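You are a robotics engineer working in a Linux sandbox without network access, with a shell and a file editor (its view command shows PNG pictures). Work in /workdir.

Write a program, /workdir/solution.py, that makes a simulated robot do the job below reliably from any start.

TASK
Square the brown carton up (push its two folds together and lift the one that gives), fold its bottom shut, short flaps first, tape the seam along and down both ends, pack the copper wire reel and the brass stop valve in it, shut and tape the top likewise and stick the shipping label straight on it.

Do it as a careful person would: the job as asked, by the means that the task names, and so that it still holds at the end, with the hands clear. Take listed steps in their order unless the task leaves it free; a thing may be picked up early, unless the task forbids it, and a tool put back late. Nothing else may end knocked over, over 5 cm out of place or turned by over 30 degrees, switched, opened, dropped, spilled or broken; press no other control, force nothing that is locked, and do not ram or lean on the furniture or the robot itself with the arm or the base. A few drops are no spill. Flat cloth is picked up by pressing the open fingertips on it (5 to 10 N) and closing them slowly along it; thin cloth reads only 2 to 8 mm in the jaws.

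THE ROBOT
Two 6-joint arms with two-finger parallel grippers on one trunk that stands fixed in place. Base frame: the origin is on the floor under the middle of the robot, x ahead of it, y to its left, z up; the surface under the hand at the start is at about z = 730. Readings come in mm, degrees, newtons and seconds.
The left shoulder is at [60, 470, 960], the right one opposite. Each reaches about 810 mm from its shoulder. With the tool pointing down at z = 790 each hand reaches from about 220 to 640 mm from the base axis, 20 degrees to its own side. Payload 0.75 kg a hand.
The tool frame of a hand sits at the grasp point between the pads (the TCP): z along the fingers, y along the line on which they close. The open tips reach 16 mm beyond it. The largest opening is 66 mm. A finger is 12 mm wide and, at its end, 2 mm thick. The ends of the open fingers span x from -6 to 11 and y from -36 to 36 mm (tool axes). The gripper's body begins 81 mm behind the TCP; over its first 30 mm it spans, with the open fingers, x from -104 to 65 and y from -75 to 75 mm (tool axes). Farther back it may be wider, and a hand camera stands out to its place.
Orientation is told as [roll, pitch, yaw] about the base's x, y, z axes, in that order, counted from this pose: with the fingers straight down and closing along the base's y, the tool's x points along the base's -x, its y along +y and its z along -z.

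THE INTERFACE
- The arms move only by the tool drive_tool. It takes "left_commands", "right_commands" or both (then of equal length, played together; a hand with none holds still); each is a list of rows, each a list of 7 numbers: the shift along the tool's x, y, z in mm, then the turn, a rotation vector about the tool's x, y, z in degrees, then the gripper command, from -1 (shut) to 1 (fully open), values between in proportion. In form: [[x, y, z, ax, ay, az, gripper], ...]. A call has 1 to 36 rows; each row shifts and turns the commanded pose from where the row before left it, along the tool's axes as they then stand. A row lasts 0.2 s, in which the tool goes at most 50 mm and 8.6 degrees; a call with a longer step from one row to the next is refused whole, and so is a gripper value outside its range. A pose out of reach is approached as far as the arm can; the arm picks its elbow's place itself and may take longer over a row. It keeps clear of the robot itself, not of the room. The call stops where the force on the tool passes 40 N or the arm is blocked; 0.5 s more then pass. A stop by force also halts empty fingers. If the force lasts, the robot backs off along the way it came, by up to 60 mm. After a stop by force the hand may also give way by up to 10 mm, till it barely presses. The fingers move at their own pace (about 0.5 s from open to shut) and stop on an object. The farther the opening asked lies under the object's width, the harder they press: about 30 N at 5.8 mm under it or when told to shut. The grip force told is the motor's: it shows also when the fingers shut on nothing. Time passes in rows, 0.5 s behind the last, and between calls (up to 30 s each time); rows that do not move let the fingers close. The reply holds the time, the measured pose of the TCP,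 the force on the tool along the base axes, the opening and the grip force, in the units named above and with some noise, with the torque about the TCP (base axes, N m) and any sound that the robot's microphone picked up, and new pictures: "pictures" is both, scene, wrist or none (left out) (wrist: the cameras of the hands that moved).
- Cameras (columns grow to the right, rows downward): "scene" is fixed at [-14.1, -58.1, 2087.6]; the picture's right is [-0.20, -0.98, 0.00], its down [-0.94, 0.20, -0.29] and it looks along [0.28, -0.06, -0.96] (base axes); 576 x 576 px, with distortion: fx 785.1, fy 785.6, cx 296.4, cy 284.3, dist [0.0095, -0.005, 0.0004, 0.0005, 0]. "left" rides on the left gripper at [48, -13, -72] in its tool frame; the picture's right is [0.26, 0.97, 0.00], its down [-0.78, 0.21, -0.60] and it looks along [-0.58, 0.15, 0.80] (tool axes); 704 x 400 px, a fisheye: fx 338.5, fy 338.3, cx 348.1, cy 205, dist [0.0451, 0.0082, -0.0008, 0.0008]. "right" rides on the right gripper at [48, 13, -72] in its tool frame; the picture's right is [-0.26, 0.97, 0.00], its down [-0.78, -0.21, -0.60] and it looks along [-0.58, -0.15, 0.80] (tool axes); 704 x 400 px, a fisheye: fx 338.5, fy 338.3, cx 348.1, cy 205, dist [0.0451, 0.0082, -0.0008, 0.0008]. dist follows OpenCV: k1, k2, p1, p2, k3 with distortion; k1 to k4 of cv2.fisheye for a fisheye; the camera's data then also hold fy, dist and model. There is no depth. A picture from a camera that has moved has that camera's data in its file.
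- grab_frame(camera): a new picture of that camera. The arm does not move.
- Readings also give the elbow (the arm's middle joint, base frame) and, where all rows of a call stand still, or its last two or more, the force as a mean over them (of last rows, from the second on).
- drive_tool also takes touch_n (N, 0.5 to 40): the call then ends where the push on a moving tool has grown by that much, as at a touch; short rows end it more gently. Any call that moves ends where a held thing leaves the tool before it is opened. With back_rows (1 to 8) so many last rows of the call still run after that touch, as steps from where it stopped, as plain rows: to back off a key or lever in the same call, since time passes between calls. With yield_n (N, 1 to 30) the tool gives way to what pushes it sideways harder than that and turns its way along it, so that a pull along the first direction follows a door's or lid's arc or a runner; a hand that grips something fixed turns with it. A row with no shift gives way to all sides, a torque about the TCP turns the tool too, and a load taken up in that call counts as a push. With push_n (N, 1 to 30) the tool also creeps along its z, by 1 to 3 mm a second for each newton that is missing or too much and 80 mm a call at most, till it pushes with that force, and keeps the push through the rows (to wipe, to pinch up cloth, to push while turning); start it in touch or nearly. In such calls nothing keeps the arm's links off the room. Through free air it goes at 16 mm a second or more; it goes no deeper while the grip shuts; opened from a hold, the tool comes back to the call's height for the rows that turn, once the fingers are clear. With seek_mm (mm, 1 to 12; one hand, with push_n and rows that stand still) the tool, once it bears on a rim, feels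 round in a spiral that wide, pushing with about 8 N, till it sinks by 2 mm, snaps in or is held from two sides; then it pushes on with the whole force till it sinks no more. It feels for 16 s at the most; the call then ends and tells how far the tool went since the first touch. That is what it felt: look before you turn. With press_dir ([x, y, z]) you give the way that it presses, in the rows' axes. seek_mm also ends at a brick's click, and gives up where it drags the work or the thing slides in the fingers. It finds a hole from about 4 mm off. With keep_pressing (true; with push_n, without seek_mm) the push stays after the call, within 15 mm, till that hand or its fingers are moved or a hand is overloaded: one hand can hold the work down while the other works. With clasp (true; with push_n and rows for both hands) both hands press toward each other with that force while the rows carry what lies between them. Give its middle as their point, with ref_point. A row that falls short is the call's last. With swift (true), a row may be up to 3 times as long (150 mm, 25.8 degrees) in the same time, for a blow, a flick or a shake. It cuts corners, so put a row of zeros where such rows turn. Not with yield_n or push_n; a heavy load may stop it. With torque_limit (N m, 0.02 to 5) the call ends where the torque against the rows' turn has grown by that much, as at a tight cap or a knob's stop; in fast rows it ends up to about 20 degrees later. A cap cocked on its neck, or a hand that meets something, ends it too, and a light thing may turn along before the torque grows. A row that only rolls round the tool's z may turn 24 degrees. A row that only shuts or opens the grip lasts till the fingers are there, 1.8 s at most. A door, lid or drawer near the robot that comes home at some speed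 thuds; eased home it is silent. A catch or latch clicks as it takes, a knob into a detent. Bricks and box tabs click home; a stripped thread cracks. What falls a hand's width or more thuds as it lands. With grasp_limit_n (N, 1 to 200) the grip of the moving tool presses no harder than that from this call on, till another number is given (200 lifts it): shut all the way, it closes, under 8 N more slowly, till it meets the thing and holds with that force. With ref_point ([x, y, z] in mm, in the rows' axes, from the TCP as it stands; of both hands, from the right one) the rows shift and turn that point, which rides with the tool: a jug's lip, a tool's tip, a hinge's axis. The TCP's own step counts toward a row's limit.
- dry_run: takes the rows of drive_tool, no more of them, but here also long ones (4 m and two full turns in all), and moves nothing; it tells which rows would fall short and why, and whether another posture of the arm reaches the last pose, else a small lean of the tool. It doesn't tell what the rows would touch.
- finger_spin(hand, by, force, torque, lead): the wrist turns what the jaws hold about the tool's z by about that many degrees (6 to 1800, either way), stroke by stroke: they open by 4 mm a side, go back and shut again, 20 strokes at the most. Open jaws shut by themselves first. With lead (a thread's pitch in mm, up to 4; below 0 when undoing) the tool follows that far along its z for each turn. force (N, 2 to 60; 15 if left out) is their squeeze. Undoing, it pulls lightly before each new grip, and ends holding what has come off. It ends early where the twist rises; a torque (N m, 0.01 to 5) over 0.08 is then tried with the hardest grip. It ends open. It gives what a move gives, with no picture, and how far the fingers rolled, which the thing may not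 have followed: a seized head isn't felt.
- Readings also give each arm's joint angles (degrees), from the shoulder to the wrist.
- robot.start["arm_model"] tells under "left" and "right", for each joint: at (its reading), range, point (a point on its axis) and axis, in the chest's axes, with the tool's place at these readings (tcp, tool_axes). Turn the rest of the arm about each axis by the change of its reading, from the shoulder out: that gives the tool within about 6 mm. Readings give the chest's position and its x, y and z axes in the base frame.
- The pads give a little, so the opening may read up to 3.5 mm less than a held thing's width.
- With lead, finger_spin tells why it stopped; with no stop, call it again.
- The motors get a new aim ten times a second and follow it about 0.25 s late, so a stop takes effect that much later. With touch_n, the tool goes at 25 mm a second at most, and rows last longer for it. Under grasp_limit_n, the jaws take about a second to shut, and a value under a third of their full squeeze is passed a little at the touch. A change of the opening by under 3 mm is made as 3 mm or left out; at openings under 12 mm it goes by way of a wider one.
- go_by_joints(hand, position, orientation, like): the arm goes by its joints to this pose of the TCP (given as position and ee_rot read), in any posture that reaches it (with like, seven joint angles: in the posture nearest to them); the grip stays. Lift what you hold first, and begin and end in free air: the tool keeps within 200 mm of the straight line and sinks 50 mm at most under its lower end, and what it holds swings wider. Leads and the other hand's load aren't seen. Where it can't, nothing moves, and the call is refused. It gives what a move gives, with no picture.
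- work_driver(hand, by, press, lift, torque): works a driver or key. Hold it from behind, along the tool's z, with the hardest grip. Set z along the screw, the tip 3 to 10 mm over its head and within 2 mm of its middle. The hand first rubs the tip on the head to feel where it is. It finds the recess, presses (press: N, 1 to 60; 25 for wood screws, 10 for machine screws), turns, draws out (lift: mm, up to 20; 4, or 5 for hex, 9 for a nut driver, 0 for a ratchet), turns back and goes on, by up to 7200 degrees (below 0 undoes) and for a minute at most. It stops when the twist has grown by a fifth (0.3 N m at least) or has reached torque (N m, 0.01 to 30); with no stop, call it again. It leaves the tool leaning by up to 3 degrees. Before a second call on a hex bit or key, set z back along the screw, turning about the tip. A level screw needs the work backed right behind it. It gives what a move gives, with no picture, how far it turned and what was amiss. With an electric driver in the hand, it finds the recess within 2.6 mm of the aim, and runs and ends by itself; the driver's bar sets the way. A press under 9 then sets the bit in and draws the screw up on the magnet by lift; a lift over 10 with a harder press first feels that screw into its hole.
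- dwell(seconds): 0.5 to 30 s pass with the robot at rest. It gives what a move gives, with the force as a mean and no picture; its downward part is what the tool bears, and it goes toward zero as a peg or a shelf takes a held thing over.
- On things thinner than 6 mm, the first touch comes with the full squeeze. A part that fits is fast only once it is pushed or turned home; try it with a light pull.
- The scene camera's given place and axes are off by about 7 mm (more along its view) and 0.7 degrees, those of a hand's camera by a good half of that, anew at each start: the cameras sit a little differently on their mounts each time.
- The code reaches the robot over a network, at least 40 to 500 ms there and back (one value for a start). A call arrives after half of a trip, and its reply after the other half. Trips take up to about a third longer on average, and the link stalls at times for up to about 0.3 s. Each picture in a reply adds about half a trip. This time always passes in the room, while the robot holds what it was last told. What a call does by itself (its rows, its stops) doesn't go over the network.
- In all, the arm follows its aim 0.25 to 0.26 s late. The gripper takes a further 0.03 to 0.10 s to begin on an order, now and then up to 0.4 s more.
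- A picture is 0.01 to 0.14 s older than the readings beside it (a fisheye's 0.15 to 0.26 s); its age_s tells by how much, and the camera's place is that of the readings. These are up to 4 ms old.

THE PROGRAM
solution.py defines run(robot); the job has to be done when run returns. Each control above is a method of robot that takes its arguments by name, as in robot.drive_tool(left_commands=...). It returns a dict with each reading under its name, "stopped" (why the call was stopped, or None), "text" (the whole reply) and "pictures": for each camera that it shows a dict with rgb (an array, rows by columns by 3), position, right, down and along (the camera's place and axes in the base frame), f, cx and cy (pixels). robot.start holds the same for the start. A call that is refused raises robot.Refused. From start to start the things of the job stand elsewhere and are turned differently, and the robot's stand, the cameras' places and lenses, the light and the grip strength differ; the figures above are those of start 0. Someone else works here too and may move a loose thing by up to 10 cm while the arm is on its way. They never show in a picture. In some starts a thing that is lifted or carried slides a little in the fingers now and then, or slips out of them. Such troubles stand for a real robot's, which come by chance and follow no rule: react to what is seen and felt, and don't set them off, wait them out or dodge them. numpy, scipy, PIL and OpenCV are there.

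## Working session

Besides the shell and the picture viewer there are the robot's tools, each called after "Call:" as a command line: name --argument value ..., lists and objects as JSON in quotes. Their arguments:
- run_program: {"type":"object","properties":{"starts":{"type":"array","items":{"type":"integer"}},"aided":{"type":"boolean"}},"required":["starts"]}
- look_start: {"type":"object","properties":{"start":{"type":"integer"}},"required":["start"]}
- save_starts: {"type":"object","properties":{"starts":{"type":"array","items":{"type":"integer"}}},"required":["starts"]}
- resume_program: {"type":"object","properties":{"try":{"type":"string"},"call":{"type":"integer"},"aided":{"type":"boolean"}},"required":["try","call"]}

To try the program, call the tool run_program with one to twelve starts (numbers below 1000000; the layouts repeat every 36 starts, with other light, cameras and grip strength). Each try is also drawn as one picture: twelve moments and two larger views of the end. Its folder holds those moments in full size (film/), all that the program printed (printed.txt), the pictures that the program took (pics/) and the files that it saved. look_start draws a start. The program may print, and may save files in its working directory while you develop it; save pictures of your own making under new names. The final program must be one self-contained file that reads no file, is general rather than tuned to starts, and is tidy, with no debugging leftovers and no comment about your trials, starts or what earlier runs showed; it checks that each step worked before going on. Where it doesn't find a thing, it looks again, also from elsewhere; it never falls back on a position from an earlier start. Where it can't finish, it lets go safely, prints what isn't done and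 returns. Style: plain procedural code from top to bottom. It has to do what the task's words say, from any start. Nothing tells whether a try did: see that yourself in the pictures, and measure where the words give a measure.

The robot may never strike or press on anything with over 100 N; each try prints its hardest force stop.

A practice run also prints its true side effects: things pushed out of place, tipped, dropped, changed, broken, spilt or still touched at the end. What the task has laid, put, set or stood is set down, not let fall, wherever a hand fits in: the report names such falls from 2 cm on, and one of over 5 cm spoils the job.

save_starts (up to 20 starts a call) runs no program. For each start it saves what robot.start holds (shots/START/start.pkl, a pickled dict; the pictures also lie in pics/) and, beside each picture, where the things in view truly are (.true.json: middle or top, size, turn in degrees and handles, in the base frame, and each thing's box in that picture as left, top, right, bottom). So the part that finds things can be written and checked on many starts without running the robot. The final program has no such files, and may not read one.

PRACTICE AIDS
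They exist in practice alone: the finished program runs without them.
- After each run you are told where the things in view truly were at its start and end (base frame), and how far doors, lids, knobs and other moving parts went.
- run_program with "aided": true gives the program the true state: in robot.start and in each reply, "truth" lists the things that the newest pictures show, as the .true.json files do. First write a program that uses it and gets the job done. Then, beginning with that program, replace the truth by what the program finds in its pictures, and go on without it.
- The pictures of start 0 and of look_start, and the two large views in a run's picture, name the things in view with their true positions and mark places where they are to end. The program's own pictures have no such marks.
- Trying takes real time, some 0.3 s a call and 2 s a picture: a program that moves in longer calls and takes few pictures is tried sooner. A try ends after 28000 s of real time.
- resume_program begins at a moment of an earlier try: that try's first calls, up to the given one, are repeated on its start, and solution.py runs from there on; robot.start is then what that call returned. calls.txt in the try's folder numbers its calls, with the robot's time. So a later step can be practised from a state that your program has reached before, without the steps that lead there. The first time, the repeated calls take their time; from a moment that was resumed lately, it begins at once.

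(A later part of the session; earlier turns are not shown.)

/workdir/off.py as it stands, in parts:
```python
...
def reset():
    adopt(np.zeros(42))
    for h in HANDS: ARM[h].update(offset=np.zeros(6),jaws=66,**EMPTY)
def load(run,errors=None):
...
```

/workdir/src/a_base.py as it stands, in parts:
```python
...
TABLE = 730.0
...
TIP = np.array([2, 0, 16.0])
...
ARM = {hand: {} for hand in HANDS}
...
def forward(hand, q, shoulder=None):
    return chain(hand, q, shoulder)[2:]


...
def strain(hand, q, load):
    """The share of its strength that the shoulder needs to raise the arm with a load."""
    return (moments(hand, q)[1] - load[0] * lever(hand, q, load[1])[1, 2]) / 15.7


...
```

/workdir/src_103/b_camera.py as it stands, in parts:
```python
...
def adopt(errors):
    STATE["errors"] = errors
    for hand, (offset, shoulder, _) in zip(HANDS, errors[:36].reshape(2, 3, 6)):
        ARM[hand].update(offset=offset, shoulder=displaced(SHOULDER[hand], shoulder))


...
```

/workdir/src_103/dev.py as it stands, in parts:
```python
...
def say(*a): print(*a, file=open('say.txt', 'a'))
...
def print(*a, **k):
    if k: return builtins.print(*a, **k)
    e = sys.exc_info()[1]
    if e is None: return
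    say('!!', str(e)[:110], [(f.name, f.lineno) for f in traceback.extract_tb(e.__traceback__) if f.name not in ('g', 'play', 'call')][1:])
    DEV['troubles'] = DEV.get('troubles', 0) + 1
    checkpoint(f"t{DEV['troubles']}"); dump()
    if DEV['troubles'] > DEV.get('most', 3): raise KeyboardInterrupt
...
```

```bash
cd /workdir && export OMP_NUM_THREADS=1 OPENBLAS_NUM_THREADS=1 && sed -n '/== 9 call/,/== t2/p' runs/105_start72/say.txt | cut -c1-200; grep -n "spot label" runs/105_start72/say.txt | head -3; echo; sed -n '/== 1 call/,/== 2 call/p' runs/105_start92/say.txt | cut -c1-260; echo; sed -n '/== 3 call/,/== 4 call/p' runs/105_start84/say.txt | cut -c1-200; echo; sed -n '/== 8 call/,/== 9 call/p' runs/105_start86/say.txt | cut -c1-150; echo;  sed -n '/== 1 call/,/== 4 call/p' runs/105_start78/say.txt | cut -c1-170
```

```text
== 9 call 371 t994.7
   spot label [ 549.   58. -125.] err [4.2, -0.8, -4.6] sc 0.53
   spot label [ 548.   60. -120.] err [2.5, 1.3, -0.5] sc 0.72
   peel_label #383 [5.1, -1.3] sc 0.67
== 10 call 383 t1022.9
   #385 t1035.2   left hand out of reach, approached as far as the arm can: row 1 (row 1: joint 4 at its end (1 is at the shoulder); short by 19.0 mm and 7.0 degrees)
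!! a move was cut short (out of reach) [('stick_label', 1977), ('approach', 1189), ('travel', 434), ('sweep', 413)]
== t1 call 387 t1036.8
   seen True [398.3, -144.7] yaw 7.8 sh 0 fl [90. 90. 90. 90.] sc 0.35 err [7.3, 0.8, -0.2] true sh -2 [92. 91. 90. 90.] z52
   seen True [394.8, -145.7] yaw 7.6 sh 0 fl [90. 90. 90. 90.] sc 0.34 err [3.8, 0.8, -0.4] true sh -2 [91. 90. 90. 90.] z52
!! the label does not lie flat and straight on the top [('stick_label', 1993)]
== t2 call 411 t1132.1
6:   spot label [ 550.   60. -120.] err [4.6, 0.9, -0.5] sc 0.81
106:   spot label [ 549.   58. -125.] err [4.2, -0.8, -4.6] sc 0.53
107:   spot label [ 548.   60. -120.] err [2.5, 1.3, -0.5] sc 0.72

== 1 call 33 t70.4
   work_place #33 [ 400. -110.    0.] m25
   standing_place #33 [ 395. -125.   25.] m18
   spot flat carton [371.  22. -93.] err [3.5, 0.7, -0.2] sc 0.64
   squaring_place #37 [370.  20. -80.] m15
   spot flat carton [371.  22. -93.] err [4.2, 0.7, -0.0] sc 0.59
   #43 t120.2 stopped in row 9 (right hand): the force on the tool passed its limit at 40 N (the readings are from after the stop); th 
!! a move was cut short (stopped in row 9 (right hand): the force on the tool passed its limit at 40 N (the readi [('erect', 1997), ('make_room', 1638), ('slide', 1595), ('go', 287)]
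== t1 call 45 t122.1
   spot valve [363. 266. -96.] err [2.6, 0.9, -10.7] sc 0.73
   spot gun [ 456. -373.  -11.] err [4.6, -0.1, -0.0] sc 0.80
   spot flat carton [368.  23. -89.] err [3.1, -0.3, 0.5] sc 0.70
   spot reel [456. 223.  -7.] err [3.0, 0.1, -34.2] sc 0.79
   spot label [570. 201. -91.] err [3.5, -0.1, 0.1] sc 0.82
   work_place #77 [ 400. -110.    0.] m25
   standing_place #77 [ 395. -125.   25.] m18
   spot flat carton [368.  23. -90.] err [3.1, 0.1, 0.4] sc 0.64
   squaring_place #81 [370.  20. -80.] m15
   spot flat carton [368.  23. -89.] err [3.5, 0.4, 0.6] sc 0.58
   slide #88 w 0.0 0.0
   spot flat carton [367.  23. -79.] err [3.2, 0.1, -0.4] sc 0.56
   spot flat carton [367.  22. -79.] err [2.6, -0.9, -0.1] sc 0.59
   feel_table #106 [-1.2, -2.0]
   span #117 368.7
   span #118 344.6
   span #122 162.2
   seen True [393.3, -125.3] yaw 26.2 sh 10 fl [0. 0. 0. 0.] sc 0.44 err [2.8, 0.2, 0.2] true sh 9 [0. 0. 1. 0.] z126
== 2 call 131 t298.4

== 3 call 102 t295.6
   work_place #102 [400. -35.  -5.] m25
   carry #110 w 0.0 50.5
   seen True [401.0, -35.3] yaw -5.1 sh 3 fl [90. 87.  0.  0.] sc 0.42 err [-3.5, -0.3, -0.1] true sh 2 [89. 86. -1.  0.] z126
   seen held True [-0.5, -6.0, 2.5] sc 0.47 err [-3.5, -1.3, 0.4]
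   spot gun [ 435. -320.   -4.] err [-2.4, 1.2, -0.9] sc 0.74
   spot gun [ 435. -319.   -4.] err [-2.4, 1.6, -0.6] sc 0.74
   gun_seat #133 1.00
   #134 t389.1 stopped in row 24 (right hand): the held thing left the tool; the commanded pose is now the measured one 
!! a move was cut short (stopped in row 24 (right hand): the held thing left the tool; the commanded pose is now  [('tape_seam', 1855), ('take_gun', 1783), ('go', 287)]
== t1 call 136 t391.2
   seen True [399.8, -32.7] yaw -2.5 sh 0 fl [90. 90. 55. 55.] sc 0.44 err [-3.7, -0.2, -0.5] true sh -1 [89. 87. 54. 54.] z126
   spot gun [ 562. -262.  -63.] err [-3.8, -2.0, -0.4] sc 0.87
   spot label [ 476.  285. -121.] err [-2.6, -1.2, -0.1] sc 0.90
   spot reel [314. 344. -12.] err [-2.3, 0.5, 68.0] sc 0.76
   spot valve [309. 241.  37.] err [-2.4, 0.1, 4.9] sc 0.79
   work_place #172 [400. -35.  -5.] m11
   seen held True [-0.3, -6.0, 0.5] sc 0.47 err [-4.0, -0.2, -0.0]
   spot gun [ 565. -262.  -64.] err [-1.4, -2.4, -1.0] sc 0.76
   spot gun [ 565. -262.  -64.] err [-1.4, -1.7, -0.9] sc 0.75
   gun_seat #188 0.93
!! the right hand cannot reach [ 547. -199.  837.] [('tape_seam', 1855), ('take_gun', 1783), ('go', 284)]
== t2 call 188 t536.9
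   put_gun_back #195 w 0.0 42.8
   seen True [399.9, -31.8] yaw -2.9 sh 0 fl [90. 90. 55. 54.] sc 0.44 err [-4.1, -0.3, 0.1] true sh 0 [89. 88. 54. 54.] z126
   spot gun [ 432. -318.   -3.] err [-3.5, 0.6, -0.3] sc 0.85
   spot label [ 476.  285. -121.] err [-3.0, -0.9, 0.2] sc 0.88
   spot reel [314. 344. -28.] err [-2.3, 0.5, 52.5] sc 0.76
   spot valve [309. 242.  39.] err [-2.4, 0.7, 6.9] sc 0.78
   seen held True [-0.3, -6.0, 0.0] sc 0.48 err [-4.4, -0.3, 0.1]
   spot gun [ 433. -318.   -4.] err [-2.4, 1.3, -0.9] sc 0.72
   spot gun [ 433. -318.   -3.] err [-2.1, 1.3, 0.3] sc 0.74
   gun_seat #245 0.93
   take_gun #247 w 0.0 21.7
   gun_seat #249 0.93
   press_on_wall #253 T-0.88 w21.9 rip
   press_on_wall #262 T0.88 w21.9 rip, rip, rip, rip, riprip, rip, rip, riprip
   #266 t754.5  snap
   lay_strip #268 w 0.0 22.8
   put_gun_back #273 w 0.0 42.8
   seen True [401.0, -33.0] yaw -2.7 sh 0 fl [90. 90. 90. 90.] sc 0.41 err [-4.0, -0.5, -0.7] true sh -0 [93. 93. 90. 90.] z126
   tape_shown #281 [81. 82. 80. 82. 79. 76. 71. 67. 60. 57. 54. 50. 48. 51. 57. 64. 71. 68. 65. 64. 71. 69. 69.]
== 4 call 281 t803.2

== 8 call 322 t817.5
   seen held True [0.4, -4.0, 1.0] sc 0.49 err [-1.3, -0.5, -1.5]
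   spot gun [ 445. -451.    4.] err [-7.7, 1.2, -0.7] sc 0.65
   spot gun [ 451. -453.    5.] err [-1.9, -0.8, 0.4] sc 0.69
   gun_seat #338 0.93
   #339 t864.6 stopped in row 13 (right hand): the held thing left the tool; the commanded pose is now the measured one 
!! a move was cut short (stopped in row 13 (right hand): the held thing left the tool; the commanded pose is now  [('tape_seam', 1855), ('take_gun', 1
== t1 call 341 t866.3
   seen True [395.5, -147.2] yaw 7.4 sh 0 fl [90. 90. 54. 54.] sc 0.43 err [-1.5, -0.7, -0.6] true sh -1 [89. 88. 53. 53.] z52
   spot label [515. 153. -90.] err [0.2, -1.6, -0.3] sc 0.87
   spot gun [ 427. -439.   -6.] err [-2.9, -0.7, -0.8] sc 0.85
   seen held True [0.8, -5.9, 2.0] sc 0.48 err [-0.7, -1.2, -0.6]
   spot gun [ 429. -437.   -6.] err [-0.9, 0.7, -1.5] sc 0.70
   spot gun [ 429. -438.   -5.] err [-0.5, 0.3, -0.2] sc 0.69
   gun_seat #393 0.90
   take_gun #395 w 0.0 21.7
   gun_seat #397 0.85
   press_on_wall #402 T-0.76 w22.6 snaprip
   press_on_wall #412 T0.96 w23.9 rip, rip, rip, rip, riprip, rip, rip, riprip
   #413 t1022.4  rip, snap, rip
   #414 t1024.9  snap, rip
   #415 t1029.8  snap
   lay_strip #416 w 0.0 22.9
   put_gun_back #421 w 0.0 42.8
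   seen True [397.3, -154.2] yaw 10.2 sh 0 fl [90. 90. 90. 90.] sc 0.36 err [-0.2, -0.7, -0.8] true sh -1 [91. 91. 90. 90.] z52
   tape_shown #433 [64. 59. 60. 60. 61. 61. 56. 49. 48. 46. 44. 39. 37. 33. 41. 39. 42. 70. 64. 62. 80. 77. 76.]
== 9 call 433 t1074.4

== 1 call 33 t68.3
   relay_place #33 [315.  67.   0.] m13
   spot valve [395.  18.   8.] err [-4.3, -3.6, 6.0] sc 0.89
!! moved #38 brass stop valve [399.0, 22.0, 750.0] -178.0 -> [469.0, 6.0, 750.0] 177.0 tilt 0 hand 89
   spot valve [462.   1.  -5.] err [-6.8, -5.1, -2.0] sc 0.85
   spot valve [463.   5.   1.] err [-6.2, -0.6, 4.0] sc 0.62
   spot valve False  sc 0.38
   spot valve [463.   5.   3.] err [-5.7, -0.6, 6.0] sc 0.63
   spot valve [466.   2.  -2.] err [-2.9, -3.9, 1.0] sc 0.87
   pick #55 w 31.3 66.0
   relay_place #55 [315.  67.   0.] m13
   set_down #61 w 47.1 66.0
   work_place #61 [ 415. -110.    0.] m25
   standing_place #61 [ 380. -200.   30.] m18
   spot flat carton [ 416. -132.  -91.] err [-4.4, -1.6, -0.5] sc 0.46
   squaring_place #65 [ 390. -150.  -95.] m12
   spot flat carton [ 411. -130.  -91.] err [-8.9, -0.2, -0.7] sc 0.54
   slide #72 w 0.0 0.0
   spot flat carton [ 402. -146.  -94.] err [-5.0, -1.9, -0.3] sc 0.50
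   spot flat carton [ 399. -144.  -94.] err [-8.4, -0.5, 0.1] sc 0.56
   slide #83 w 0.0 0.0
   spot flat carton [ 396. -147.  -95.] err [-5.5, -1.9, -0.2] sc 0.51
   spot flat carton [ 395. -147.  -95.] err [-5.8, -2.2, 0.3] sc 0.47
   feel_table #102 [0.9, 0.3]
   span #113 367.1
   span #114 338.3
   span #118 161.3
   seen True [378.6, -199.3] yaw 30.2 sh 10 fl [0. 0. 0. 0.] sc 0.39 err [-2.9, -2.3, -0.8] true sh 10 [0. 0. 1. 0.] z126
== 2 call 125 t303.7
!! moved #127 brown carton [331.0, -139.0, 856.0] -149.0 -> [334.0, -128.0, 856.0] -145.0 tilt 90 hand 124
   #128 t324.1 stopped in row 2 (right hand): the held thing left the tool; the commanded pose is now the measured one 
   seen True [363.8, -199.3] yaw 36.9 sh 10 fl [ 0. 89.  0.  0.] sc 0.29 err [-8.7, -8.8, -1.1] true sh 2 [ 0. 88. -1.  0.] z126
!! moved #144 brown carton [315.0, -161.0, 856.0] -136.0 -> [325.0, -152.0, 856.0] -136.0 tilt 90 hand 208
   seen True [371.1, -214.4] yaw 43.0 sh 10 fl [89. 89.  0.  0.] sc 0.30 err [-9.4, -9.4, -1.0] true sh 2 [87. 88. -1.  0.] z126
== 3 call 148 t380.2
   work_place #148 [ 415. -110.    0.] m25
   carry #156 w 0.0 49.9
   seen True [418.8, -109.3] yaw 0.8 sh 2 fl [89. 89.  0.  0.] sc 0.39 err [-4.2, -2.8, -0.2] true sh 3 [87. 88. -1.  0.] z126
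   seen held True [0.1, -8.0, 0.5] sc 0.46 err [-4.1, -3.8, -0.7]
   spot gun [ 437. -508.    4.] err [-7.3, -0.5, -0.6] sc 0.72
   spot gun [ 437. -508.    6.] err [-6.6, -0.2, 0.7] sc 0.68
   gun_seat #179 1.00
   take_gun #181 w 0.0 21.7
   gun_seat #183 0.92
   press_on_wall #190 T-0.79 w24.5 rip
   press_on_wall #201 T0.90 w24.5 rip, rip, rip, riprip, rip, rip, ripriprip
   #204 t522.5  snap
   lay_strip #206 w 0.0 24.5
   put_gun_back #211 w 0.0 42.8
   seen True [417.2, -112.8] yaw 3.0 sh 0 fl [90. 90. 90. 90.] sc 0.37 err [-5.3, -2.3, -0.0] true sh 2 [90. 90. 90. 90.] z126
   tape_shown #219 [77. 79. 79. 77. 72. 71. 67. 64. 59. 55. 51. 51. 59. 65. 72. 73. 73. 67. 63. 58. 77. 72. 72.]
== 4 call 219 t566.3
```

```bash
cd /workdir && export OMP_NUM_THREADS=1 OPENBLAS_NUM_THREADS=1 && cat > t73.py <<'E'
exec(open('off.py').read())
run,a,b=sys.argv[1],int(sys.argv[2]),int(sys.argv[3]);hands=sys.argv[4].split(',');names=sys.argv[5:]
L=pickle.load(open(f'runs/{run}/log.pkl','rb'))['log'];reset();adopt(L[a]['errors'])
for i in range(a,b+1):
    r=L[i]
    if 'right_position' in r:
        for h in hands:
            q=np.array(r[h+'_joint angles'])[[0,1,3,4,5,6]]+ARM[h]['offset'];p,ax=forward(h,q)
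            print(i,h[0],r['control'][:6],'tip',(p+ax@TIP).round(),'q',q.round(),'F',r[h+'_force'],'w',r[h+'_gripper_width'],'aim',r['arm'][h]['aim'].round(),'st %.2f'%strain(h,q,r['arm'][h]['load']),(r.get('stopped') or '')[:150],r.get('heard') or '')
    for t in r.get('truth') or []:
        if t['name'] in names: print('      ',t['name'],t['centre'],t['yaw'],t['tilt'])
print({h:ARM[h]['offset'] for h in HANDS})
E
python3 t73.py 105_start92 38 45 left,right "brown carton" | cut -c1-330;  python3 t73.py 105_start72 379 400 left "shipping label" | cut -c1-230; sed -n 385,387p runs/105_start72/calls.txt | cut -c1-300
```

```text
38 l drive_ tip [374.  71. 821.] q [51. 34. 84.  0. 55. 51.] F [-2.6, 3.0, 2.6] w 0.0 aim [51. 34. 84.  0. 55. 51.] st 0.76  
38 r drive_ tip [ 359. -196.  820.] q [ 41.  18. 112.   3.  43.  39.] F [-3.4, -2.5, 1.9] w 0.0 aim [ 41.  18. 112.   3.  44.  39.] st 0.59  
       brown carton [367.0, 21.0, 732.0] -93.0 0
       brown carton [367.0, 21.0, 732.0] -93.0 0
       brown carton [367.0, 21.0, 732.0] -93.0 0
       brown carton [367.0, 21.0, 732.0] -93.0 0
42 l drive_ tip [374.  73. 743.] q [51. 42. 86.  0. 45. 51.] F [-5.4, 4.7, 13.5] w 0.0 aim [51. 43. 86.  0. 44. 51.] st 0.78  
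42 r drive_ tip [ 357. -199.  742.] q [ 41.  29. 114.   4.  31.  37.] F [-4.4, -4.4, 20.3] w 0.0 aim [ 41.  29. 113.   4.  31.  38.] st 0.62  
       brown carton [367.0, 21.0, 733.0] -93.0 1
43 l drive_ tip [368.  74. 747.] q [52. 41. 87.  0. 45. 52.] F [-0.9, 1.1, 0.6] w 0.0 aim [53. 41. 88.  0. 44. 53.] st 0.77 stopped in row 9 (right hand): the force on the tool passed its limit at 40 N (the readings are from after the stop); the commanded pose is now the me 
43 r drive_ tip [ 370. -198.  741.] q [ 40.  31. 110.   5.  34.  34.] F [1.9, 1.9, 0.9] w 0.0 aim [ 37.  34. 103.   5.  37.  33.] st 0.64 stopped in row 9 (right hand): the force on the tool passed its limit at 40 N (the readings are from after the stop); the commanded pose is now the me 
       brown carton [365.0, 23.0, 735.0] -89.0 2
44 l go_by_ tip [368.  74. 747.] q [52. 41. 87.  0. 45. 52.] F [-0.1, 0.1, -0.1] w 0.0 aim [53. 41. 88.  0. 44. 53.] st 0.77  
44 r go_by_ tip [ 370. -198.  741.] q [ 40.  31. 110.   5.  34.  34.] F [2.2, 0.3, 1.1] w 0.0 aim [ 37.  34. 103.   5.  37.  33.] st 0.64  
       brown carton [365.0, 23.0, 735.0] -89.0 2
45 l go_by_ tip [368.  74. 747.] q [52. 41. 87.  0. 45. 52.] F [0.8, 0.4, -0.4] w 0.0 aim [52. 41. 87.  0. 45. 52.] st 0.77  
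45 r go_by_ tip [ 371. -197.  741.] q [ 40.  31. 110.   5.  34.  34.] F [2.1, 0.7, 0.2] w 0.0 aim [ 37.  34. 103.   5.  37.  33.] st 0.64  
       brown carton [365.0, 23.0, 735.0] -89.0 2
{'left': array([ 0.2, -0.1,  0. , -0.7, -1. , -2.8]), 'right': array([ 0.4,  0.2, -0.5, -1.4, -0.5,  5.2])}
       shipping label [545.0, 59.0, 805.0] -120.0 0
380 l drive_ tip [514.  80. 804.] q [ 34.  43. 106. -29. -42. -68.] F [-5.0, 3.4, 3.1] w 25.9 aim [ 34.  43. 106. 151.  41. 113.] st 0.71  
       shipping label [545.0, 59.0, 805.0] -120.0 0
381 l drive_ tip [516.  77. 811.] q [ 34.  42. 106. -29. -42. -67.] F [-9.7, 7.8, 9.9] w 0.0 aim [ 34.  43. 106. 151.  41. 113.] st 0.72  
       shipping label [547.0, 57.0, 811.0] -121.0 0
382 l drive_ tip [420. 145. 928.] q [ 34.   9. 134. -33. -37. -63.] F [-0.3, 0.6, -6.1] w 0.0 aim [ 34.   9. 134. 147.  36. 118.] st 0.48  
       shipping label [444.0, 129.0, 904.0] -121.0 35
       shipping label [444.0, 129.0, 903.0] -121.0 36
384 l drive_ tip [ 301.  -31. 1132.] q [  63.   10.   70. -177.  -56. -132.] F [-1.9, 7.0, -3.4] w 0.0 aim [63. 10. 70.  2. 55. 48.] st 0.64  
       shipping label [294.0, -49.0, 1094.0] -19.0 113
385 l drive_ tip [ 301.  -32. 1129.] q [  63.   10.   70. -177.  -56. -133.] F [-2.1, 6.5, -2.9] w 0.0 aim [ 79.  54.  49. -73.  65.  12.] st 0.64  
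       shipping label [293.0, -51.0, 1092.0] -20.0 115
386 l go_by_ tip [ 301.  -33. 1129.] q [  63.   10.   70. -177.  -56. -133.] F [-0.5, 0.2, -2.3] w 0.0 aim [ 79.  54.  49. -73.  65.  12.] st 0.64  
       shipping label [293.0, -51.0, 1092.0] -20.0 115
387 l go_by_ tip [ 301.  -33. 1130.] q [  63.   10.   70. -177.  -56. -133.] F [-0.4, 1.5, -1.8] w 0.0 aim [  63.   10.   71. -177.  -56. -133.] st 0.64  
       shipping label [293.0, -51.0, 1092.0] -20.0 115
388 l drive_ tip [ 301.  -33. 1129.] q [  63.   10.   70. -177.  -56. -133.] F [-0.1, 1.0, -2.6] w 0.0 aim [  63.   10.   71. -177.  -56. -133.] st 0.64  
       shipping label [293.0, -51.0, 1092.0] -20.0 115
389 l drive_ tip [ 472.   43. 1302.] q [  43.    4.   78. -120.  -10.  -89.] F [8.0, -4.4, 0.8] w 0.0 aim [  43.    4.   79. -119.  -10.  -90.] st 0.59  
       shipping label [478.0, 2.0, 1315.0] -4.0 123
390 l go_by_ tip [ 563.  181. 1320.] q [ 34.   2.  81. -95.  10. -70.] F [5.9, -4.0, 0.4] w 0.0 aim [  43.    4.   79. -119.  -10.  -90.] st 0.57  
       shipping label [597.0, 178.0, 1337.0] -52.0 66
391 l go_by_ tip [ 563.  181. 1319.] q [ 34.   2.  82. -95.  10. -70.] F [7.1, -2.7, 0.1] w 0.0 aim [ 34.   1.  82. -94.  10. -71.] st 0.57  
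       shipping label [595.0, 173.0, 1341.0] -52.0 71
392 l drive_ tip [ 402.  468. 1076.] q [ -0. -10.  95.   0.  85.   0.] F [5.0, -0.7, 1.1] w 0.0 aim [  0. -10.  95.   0.  85.   0.] st 0.42  
       shipping label [386.0, 466.0, 1035.0] 0.0 90
393 l drive_ tip [ 401.  468. 1075.] q [ -0. -10.  95.   0.  85.   0.] F [3.3, -0.4, 1.5] w 0.0 aim [  0. -10.  95.   0.  85.   0.] st 0.42  
       shipping label [386.0, 466.0, 1035.0] 0.0 90
       shipping label [385.0, 466.0, 1035.0] 0.0 90
       shipping label [385.0, 466.0, 1035.0] 0.0 90
396 l drive_ tip [ 374. -126.  944.] q [ 78.  54.  47. -72.  66.  11.] F [-2.7, 12.5, 0.6] w 0.0 aim [ 78.  55.  47. -72.  66.  11.] st 0.93  
       shipping label [403.0, -116.0, 920.0] -77.0 37
397 l drive_ tip [ 357. -128.  843.] q [ 80.  64.  48. -77.  65.  23.] F [-3.5, 13.7, 4.0] w 0.0 aim [ 80.  64.  49. -77.  65.  23.] st 0.94  
       shipping label [394.0, -117.0, 842.0] -77.0 2
398 l drive_ tip [ 357. -129.  843.] q [ 80.  64.  48. -77.  65.  23.] F [-2.1, 10.1, 3.5] w 0.0 aim [ 80.  64.  49. -77.  65.  23.] st 0.94  
       shipping label [393.0, -117.0, 842.0] -77.0 1
399 l drive_ tip [ 357. -129.  842.] q [ 80.  64.  48. -77.  65.  23.] F [-1.8, 7.6, 2.4] w 0.0 aim [ 80.  64.  49. -77.  65.  23.] st 0.94  
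       shipping label [393.0, -117.0, 842.0] -77.0 1
400 l drive_ tip [ 356. -129.  846.] q [ 80.  64.  48. -77.  65.  22.] F [2.6, -14.5, -5.9] w 10.1 aim [ 80.  63.  49. -77.  65.  23.] st 0.94  
       shipping label [393.0, -117.0, 841.0] -77.0 1
{'left': array([ 0.6, -0.2, -0.5, -2.5, -0.4, -1.6]), 'right': array([ 0.4,  0.4, -0.3, -1.4, -1. ,  0.1])}
385 1035.2 s drive_tool
386 1036.0 s go_by_joints
387 1036.8 s go_by_joints
```

```bash
cd /workdir && export OMP_NUM_THREADS=1 OPENBLAS_NUM_THREADS=1 && python3 t73.py 105_start72 364 380 left | cut -c1-230; python3 - <<'E'
import pickle,glob,numpy as np
for run in sorted(glob.glob('runs/10[1235]_*')):
    L=pickle.load(open(f'{run}/log.pkl','rb'))['log'];o=[]
    for h in ('left','right'):
        last=False
        for i,r in enumerate(L):
            if r['control']=='drive_tool' and 'aim' in r['arm'][h] and not r.get('stopped'):
                q=np.array(r[h+'_joint angles'])[[0,1,3,4,5,6]];bad=np.abs(q-r['arm'][h]['aim'])[[3,5]].max()>60
                if bad and not last: o.append((h[0],i,q.round()[3:].tolist(),r['arm'][h]['aim'].round()[3:].tolist()))
                last=bad
    if o: print(run,o)
E
```

```text
364 l drive_ tip [347. -45. 981.] q [53. 39. 47. 21. 81. 17.] F [-4.9, 5.4, -1.2] w 66.0 aim [53. 39. 46. 21. 81. 17.] st 0.85  
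365 l go_by_ tip [347. -45. 982.] q [53. 39. 46. 21. 81. 17.] F [-4.7, 5.9, -2.1] w 66.0 aim [53. 39. 46. 21. 81. 17.] st 0.85  
366 l drive_ tip [346. -45. 981.] q [53. 39. 46. 21. 81. 17.] F [-2.9, 4.5, -2.1] w 66.0 aim [53. 39. 46. 21. 81. 17.] st 0.85  
368 l drive_ tip [347. -46. 982.] q [53. 39. 46. 21. 81. 17.] F [-2.2, 5.3, -1.7] w 66.0 aim [53. 39. 46. 21. 81. 17.] st 0.85  
369 l go_by_ tip [347. -46. 982.] q [53. 39. 46. 21. 81. 17.] F [-3.2, 3.3, -0.3] w 66.0 aim [53. 39. 46. 21. 81. 17.] st 0.85  
370 l drive_ tip [347. -46. 981.] q [53. 39. 46. 21. 81. 17.] F [-1.8, 3.3, -1.1] w 66.0 aim [53. 39. 46. 21. 81. 17.] st 0.85  
372 l drive_ tip [347. -46. 981.] q [53. 39. 46. 21. 81. 17.] F [-2.1, 3.1, -0.4] w 66.0 aim [53. 39. 46. 21. 81. 17.] st 0.85  
373 l drive_ tip [513.  56. 911.] q [ 43.  26.  93.  -7.  11. -36.] F [6.9, -6.1, -2.7] w 66.0 aim [ 43.  26.  93.  -7.  11. -36.] st 0.74  
374 l go_by_ tip [503.  85. 905.] q [ 40.  23. 108. -17. -13. -53.] F [6.5, -5.0, -2.7] w 66.0 aim [ 43.  26.  93.  -7.  11. -36.] st 0.67  
375 l drive_ tip [471. 106. 915.] q [ 37.  19. 121. -24. -31. -67.] F [6.4, -3.2, -3.2] w 66.0 aim [ 37.  19. 121. -24. -31. -67.] st 0.59  
377 l drive_ tip [475. 109. 922.] q [ 34.  19. 120. -36. -34. -59.] F [-5.0, 2.7, 2.6] w 66.0 aim [ 34.  19. 120. 144.  33. 122.] st 0.60  
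378 l drive_ tip [482. 104. 862.] q [ 34.  29. 118. -30. -40. -66.] F [-4.6, 3.4, 3.1] w 66.0 aim [ 34.  29. 118. 150.  39. 114.] st 0.63  
380 l drive_ tip [514.  80. 804.] q [ 34.  43. 106. -29. -42. -68.] F [-5.0, 3.4, 3.1] w 25.9 aim [ 34.  43. 106. 151.  41. 113.] st 0.71  
{'left': array([ 0.6, -0.2, -0.5, -2.5, -0.4, -1.6]), 'right': array([ 0.4,  0.4, -0.3, -1.4, -1. ,  0.1])}
runs/103_start37 [('l', 460, [50.0, -1.0, -52.0], [171.0, -6.0, -171.0])]
runs/105_start72 [('l', 377, [-33.0, -33.0, -57.0], [144.0, 33.0, 122.0])]
```

```bash
cd /workdir && export OMP_NUM_THREADS=1 OPENBLAS_NUM_THREADS=1 && python3 - <<'E'
import pickle,glob,re,numpy as np
exec(open('off.py').read())
for run in sorted(glob.glob('runs/10[235]_*')):
    L=pickle.load(open(f'{run}/log.pkl','rb'))['log']
    for m in re.finditer(r'slide #(\d+) w ([\d.]+) ([\d.]+)',open(f'{run}/say.txt').read()):
        n=int(m[1])
        if L[n]['control']!='drive_tool': continue
        k=n-1
        while L[k]['control']=='drive_tool': k-=1
        reset();adopt(L[n]['errors']);o=''
        for h in HANDS:
            if L[n][h+'_gripper_width']>5: continue
            def z(r):
                p,ax=forward(h,np.array(r[h+'_joint angles'])[[0,1,3,4,5,6]]+ARM[h]['offset']);return (p+ax@TIP)[2]-TABLE
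            o+=f" {h[0]} z{z(L[k+1]):4.1f} F{L[k+1][h+'_force'][2]:5.1f} -> {np.round(L[k+2][h+'_force'])}"
        print(run[5:],o)
E
```

```text
102_start10  l z11.4 F 15.9 -> [-3.  5.  2.] r z12.9 F 30.3 -> [-4. -2.  3.]
102_start12  l z 9.9 F  8.4 -> [ 3. -5. -3.] r z11.4 F 13.2 -> [ 3.  1. -2.]
102_start20  l z13.6 F 16.8 -> [-4.  4.  1.] r z12.5 F 23.4 -> [-4. -3.  3.]
102_start21  l z 8.4 F 10.4 -> [ 1. -3. -5.] r z12.1 F 17.3 -> [ 5.  1. -3.]
102_start22  l z14.8 F 15.4 -> [ 5. -6.  1.] r z14.9 F 20.8 -> [ 4.  1. -2.]
102_start22  l z15.1 F 15.1 -> [  9. -10.  -3.] r z14.1 F 26.4 -> [ 2.  1. -3.]
102_start23  l z11.2 F 12.5 -> [-1.  5.  4.] r z13.3 F 20.7 -> [ 3.  0. -4.]
102_start25  r z14.1 F 20.2 -> [ 2.  2. -4.]
102_start25  r z14.4 F 22.6 -> [ 5.  2. -2.]
102_start25  l z11.5 F 12.1 -> [ 4. -7. -1.] r z11.8 F 21.9 -> [-2. -1.  4.]
102_start27  l z 6.6 F  8.1 -> [ 3. -4. -1.] r z10.8 F 14.8 -> [ 5.  0. -1.]
102_start27  l z 8.0 F  8.5 -> [ 4. -6.  0.] r z11.2 F 14.9 -> [ 4.  1. -2.]
102_start27  l z 8.5 F 11.6 -> [ 6. -7.  2.] r z10.5 F 18.4 -> [ 2. -1. -4.]
102_start27  l z 9.0 F  8.8 -> [ 2. -3. -2.] r z10.9 F 13.8 -> [ 1. -0. -4.]
102_start28  l z11.1 F 13.3 -> [ 4. -3.  2.] r z11.1 F 20.4 -> [-3. -2.  4.]
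102_start29  l z11.2 F 12.4 -> [ 3. -3. -3.] r z11.6 F 18.6 -> [ 4.  2. -2.]
102_start29  l z12.0 F 13.1 -> [1. 2. 4.] r z10.5 F 18.3 -> [4. 1. 0.]
102_start29  l z11.0 F 12.0 -> [ 5. -3.  2.] r z11.4 F 21.3 -> [ 4.  2. -3.]
103_start10  l z11.9 F 14.1 -> [-6.  9.  2.] r z13.2 F 26.9 -> [-3. -1.  2.]
103_start19  l z 7.8 F  7.5 -> [2. 1. 2.] r z10.3 F 11.3 -> [ 5.  1. -2.]
103_start19  l z 9.5 F 10.4 -> [-2.  6.  2.] r z 9.9 F 18.7 -> [5. 3. 2.]
103_start21  r z12.7 F 16.7 -> [ 6.  3. -4.]
103_start21  r z13.2 F 16.9 -> [ 6.  4. -4.]
103_start21  r z12.3 F 17.3 -> [ 5.  3. -4.]
103_start21  l z 7.6 F 13.1 -> [-1.  2. -2.] r z12.5 F 23.8 -> [-4. -1.  2.]
103_start23  l z10.7 F 13.2 -> [0. 3. 4.] r z13.4 F 22.0 -> [ 3.  0. -3.]
103_start30  l z11.0 F 10.1 -> [-2.  8.  3.] r z11.6 F 17.9 -> [ 3.  0. -1.]
103_start30  l z10.6 F 10.8 -> [ 6. -6. -1.] r z12.2 F 21.3 -> [ 5.  2. -3.]
103_start31  l z10.0 F 10.4 -> [-0. -0. -4.] r z12.2 F 16.9 -> [-4. -2.  2.]
103_start32  l z 6.9 F  8.5 -> [-4.  8.  2.] r z 9.8 F 13.4 -> [ 2.  1. -1.]
103_start32  l z 6.3 F  7.7 -> [ 2. -4. -3.] r z 9.8 F 15.0 -> [ 3. -0. -2.]
103_start33  l z 8.1 F  8.5 -> [0. 4. 7.] r z10.5 F 14.0 -> [ 4.  1. -4.]
103_start33  l z 7.7 F 11.6 -> [2. 2. 5.] r z11.3 F 16.2 -> [ 4.  2. -4.]
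103_start33  l z 8.1 F 11.2 -> [-1.  0. -4.] r z10.9 F 17.0 -> [ 2.  1. -4.]
103_start34  r z12.8 F 18.3 -> [ 4.  2. -3.]
103_start34  l z 8.4 F  8.4 -> [-3.  2.  5.] r z11.6 F 17.7 -> [ 4.  1. -3.]
103_start34  l z 7.7 F 11.9 -> [  5. -10.  -4.] r z12.1 F 22.8 -> [ 4.  1. -3.]
103_start37  l z10.9 F  9.4 -> [ 4. -4. -4.] r z10.6 F 12.3 -> [ 2.  1. -4.]
103_start39  l z13.6 F 15.2 -> [  5. -14.  -4.] r z15.1 F 25.6 -> [ 3.  1. -4.]
105_start100  l z 9.7 F 13.8 -> [-2.  5.  5.] r z11.0 F 20.9 -> [-2. -1.  5.]
105_start100  l z10.2 F 12.9 -> [0. 2. 4.] r z10.9 F 19.8 -> [ 4.  4. -1.]
105_start102  l z11.9 F 12.7 -> [ 1. -4. -4.] r z14.0 F 21.2 -> [ 4.  2. -4.]
105_start102  l z12.8 F 17.2 -> [ 5. -4.  4.] r z13.6 F 27.6 -> [ 3.  2. -5.]
105_start102  l z13.1 F 16.1 -> [  7. -12.  -4.] r z12.6 F 22.2 -> [ 4.  1. -4.]
105_start72  l z 8.4 F  9.6 -> [ 5. -9. -4.] r z11.8 F 16.9 -> [ 2.  1. -3.]
105_start73  l z 9.1 F  9.6 -> [ 8. -8. -4.] r z12.1 F 14.8 -> [ 4.  2. -2.]
105_start76  l z 8.0 F  7.3 -> [ 5. -1.  4.] r z10.0 F 10.6 -> [ 3. -0. -3.]
105_start76  l z 8.2 F  9.1 -> [ 4. -6. -3.] r z10.9 F 14.4 -> [ 4.  1. -4.]
105_start77  l z10.6 F 11.2 -> [ 5. -3.  3.] r z12.2 F 15.9 -> [ 5.  2. -3.]
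105_start77  l z 9.1 F 13.4 -> [-4.  5. -0.] r z12.4 F 21.2 -> [ 4.  3. -4.]
105_start78  l z 8.2 F  8.0 -> [ 6. -3.  3.] r z10.1 F 11.2 -> [ 4.  2. -4.]
105_start78  l z 9.0 F  6.4 -> [ 3. -3. -4.] r z 9.1 F 11.9 -> [ 4.  1. -2.]
105_start81  l z 9.1 F  8.3 -> [ 3. -4. -4.] r z10.9 F 13.3 -> [ 4.  3. -4.]
105_start84  l z 9.8 F 12.7 -> [ 4. -5. -4.] r z11.0 F 16.2 -> [ 2.  2. -4.]
105_start86  l z 7.5 F  7.9 -> [-3.  6.  1.] r z10.9 F 13.0 -> [ 2.  2. -4.]
105_start86  l z 7.3 F  7.4 -> [ 2. -2. -3.] r z10.8 F 14.7 -> [ 2.  1. -4.]
105_start86  l z 8.8 F  7.7 -> [ 7. -6.  3.] r z10.4 F 12.5 -> [ 5.  2. -4.]
105_start86  l z 8.3 F  8.9 -> [ 4. -2.  6.] r z10.6 F 15.3 -> [ 2. -0. -3.]
105_start86  l z 8.7 F  9.1 -> [-2.  3. -4.] r z10.3 F 14.4 -> [ 2.  1. -3.]
105_start92  l z12.3 F 12.1 -> [ 0. -1. -0.] r z12.6 F 16.7 -> [-2. -2.  4.]
```

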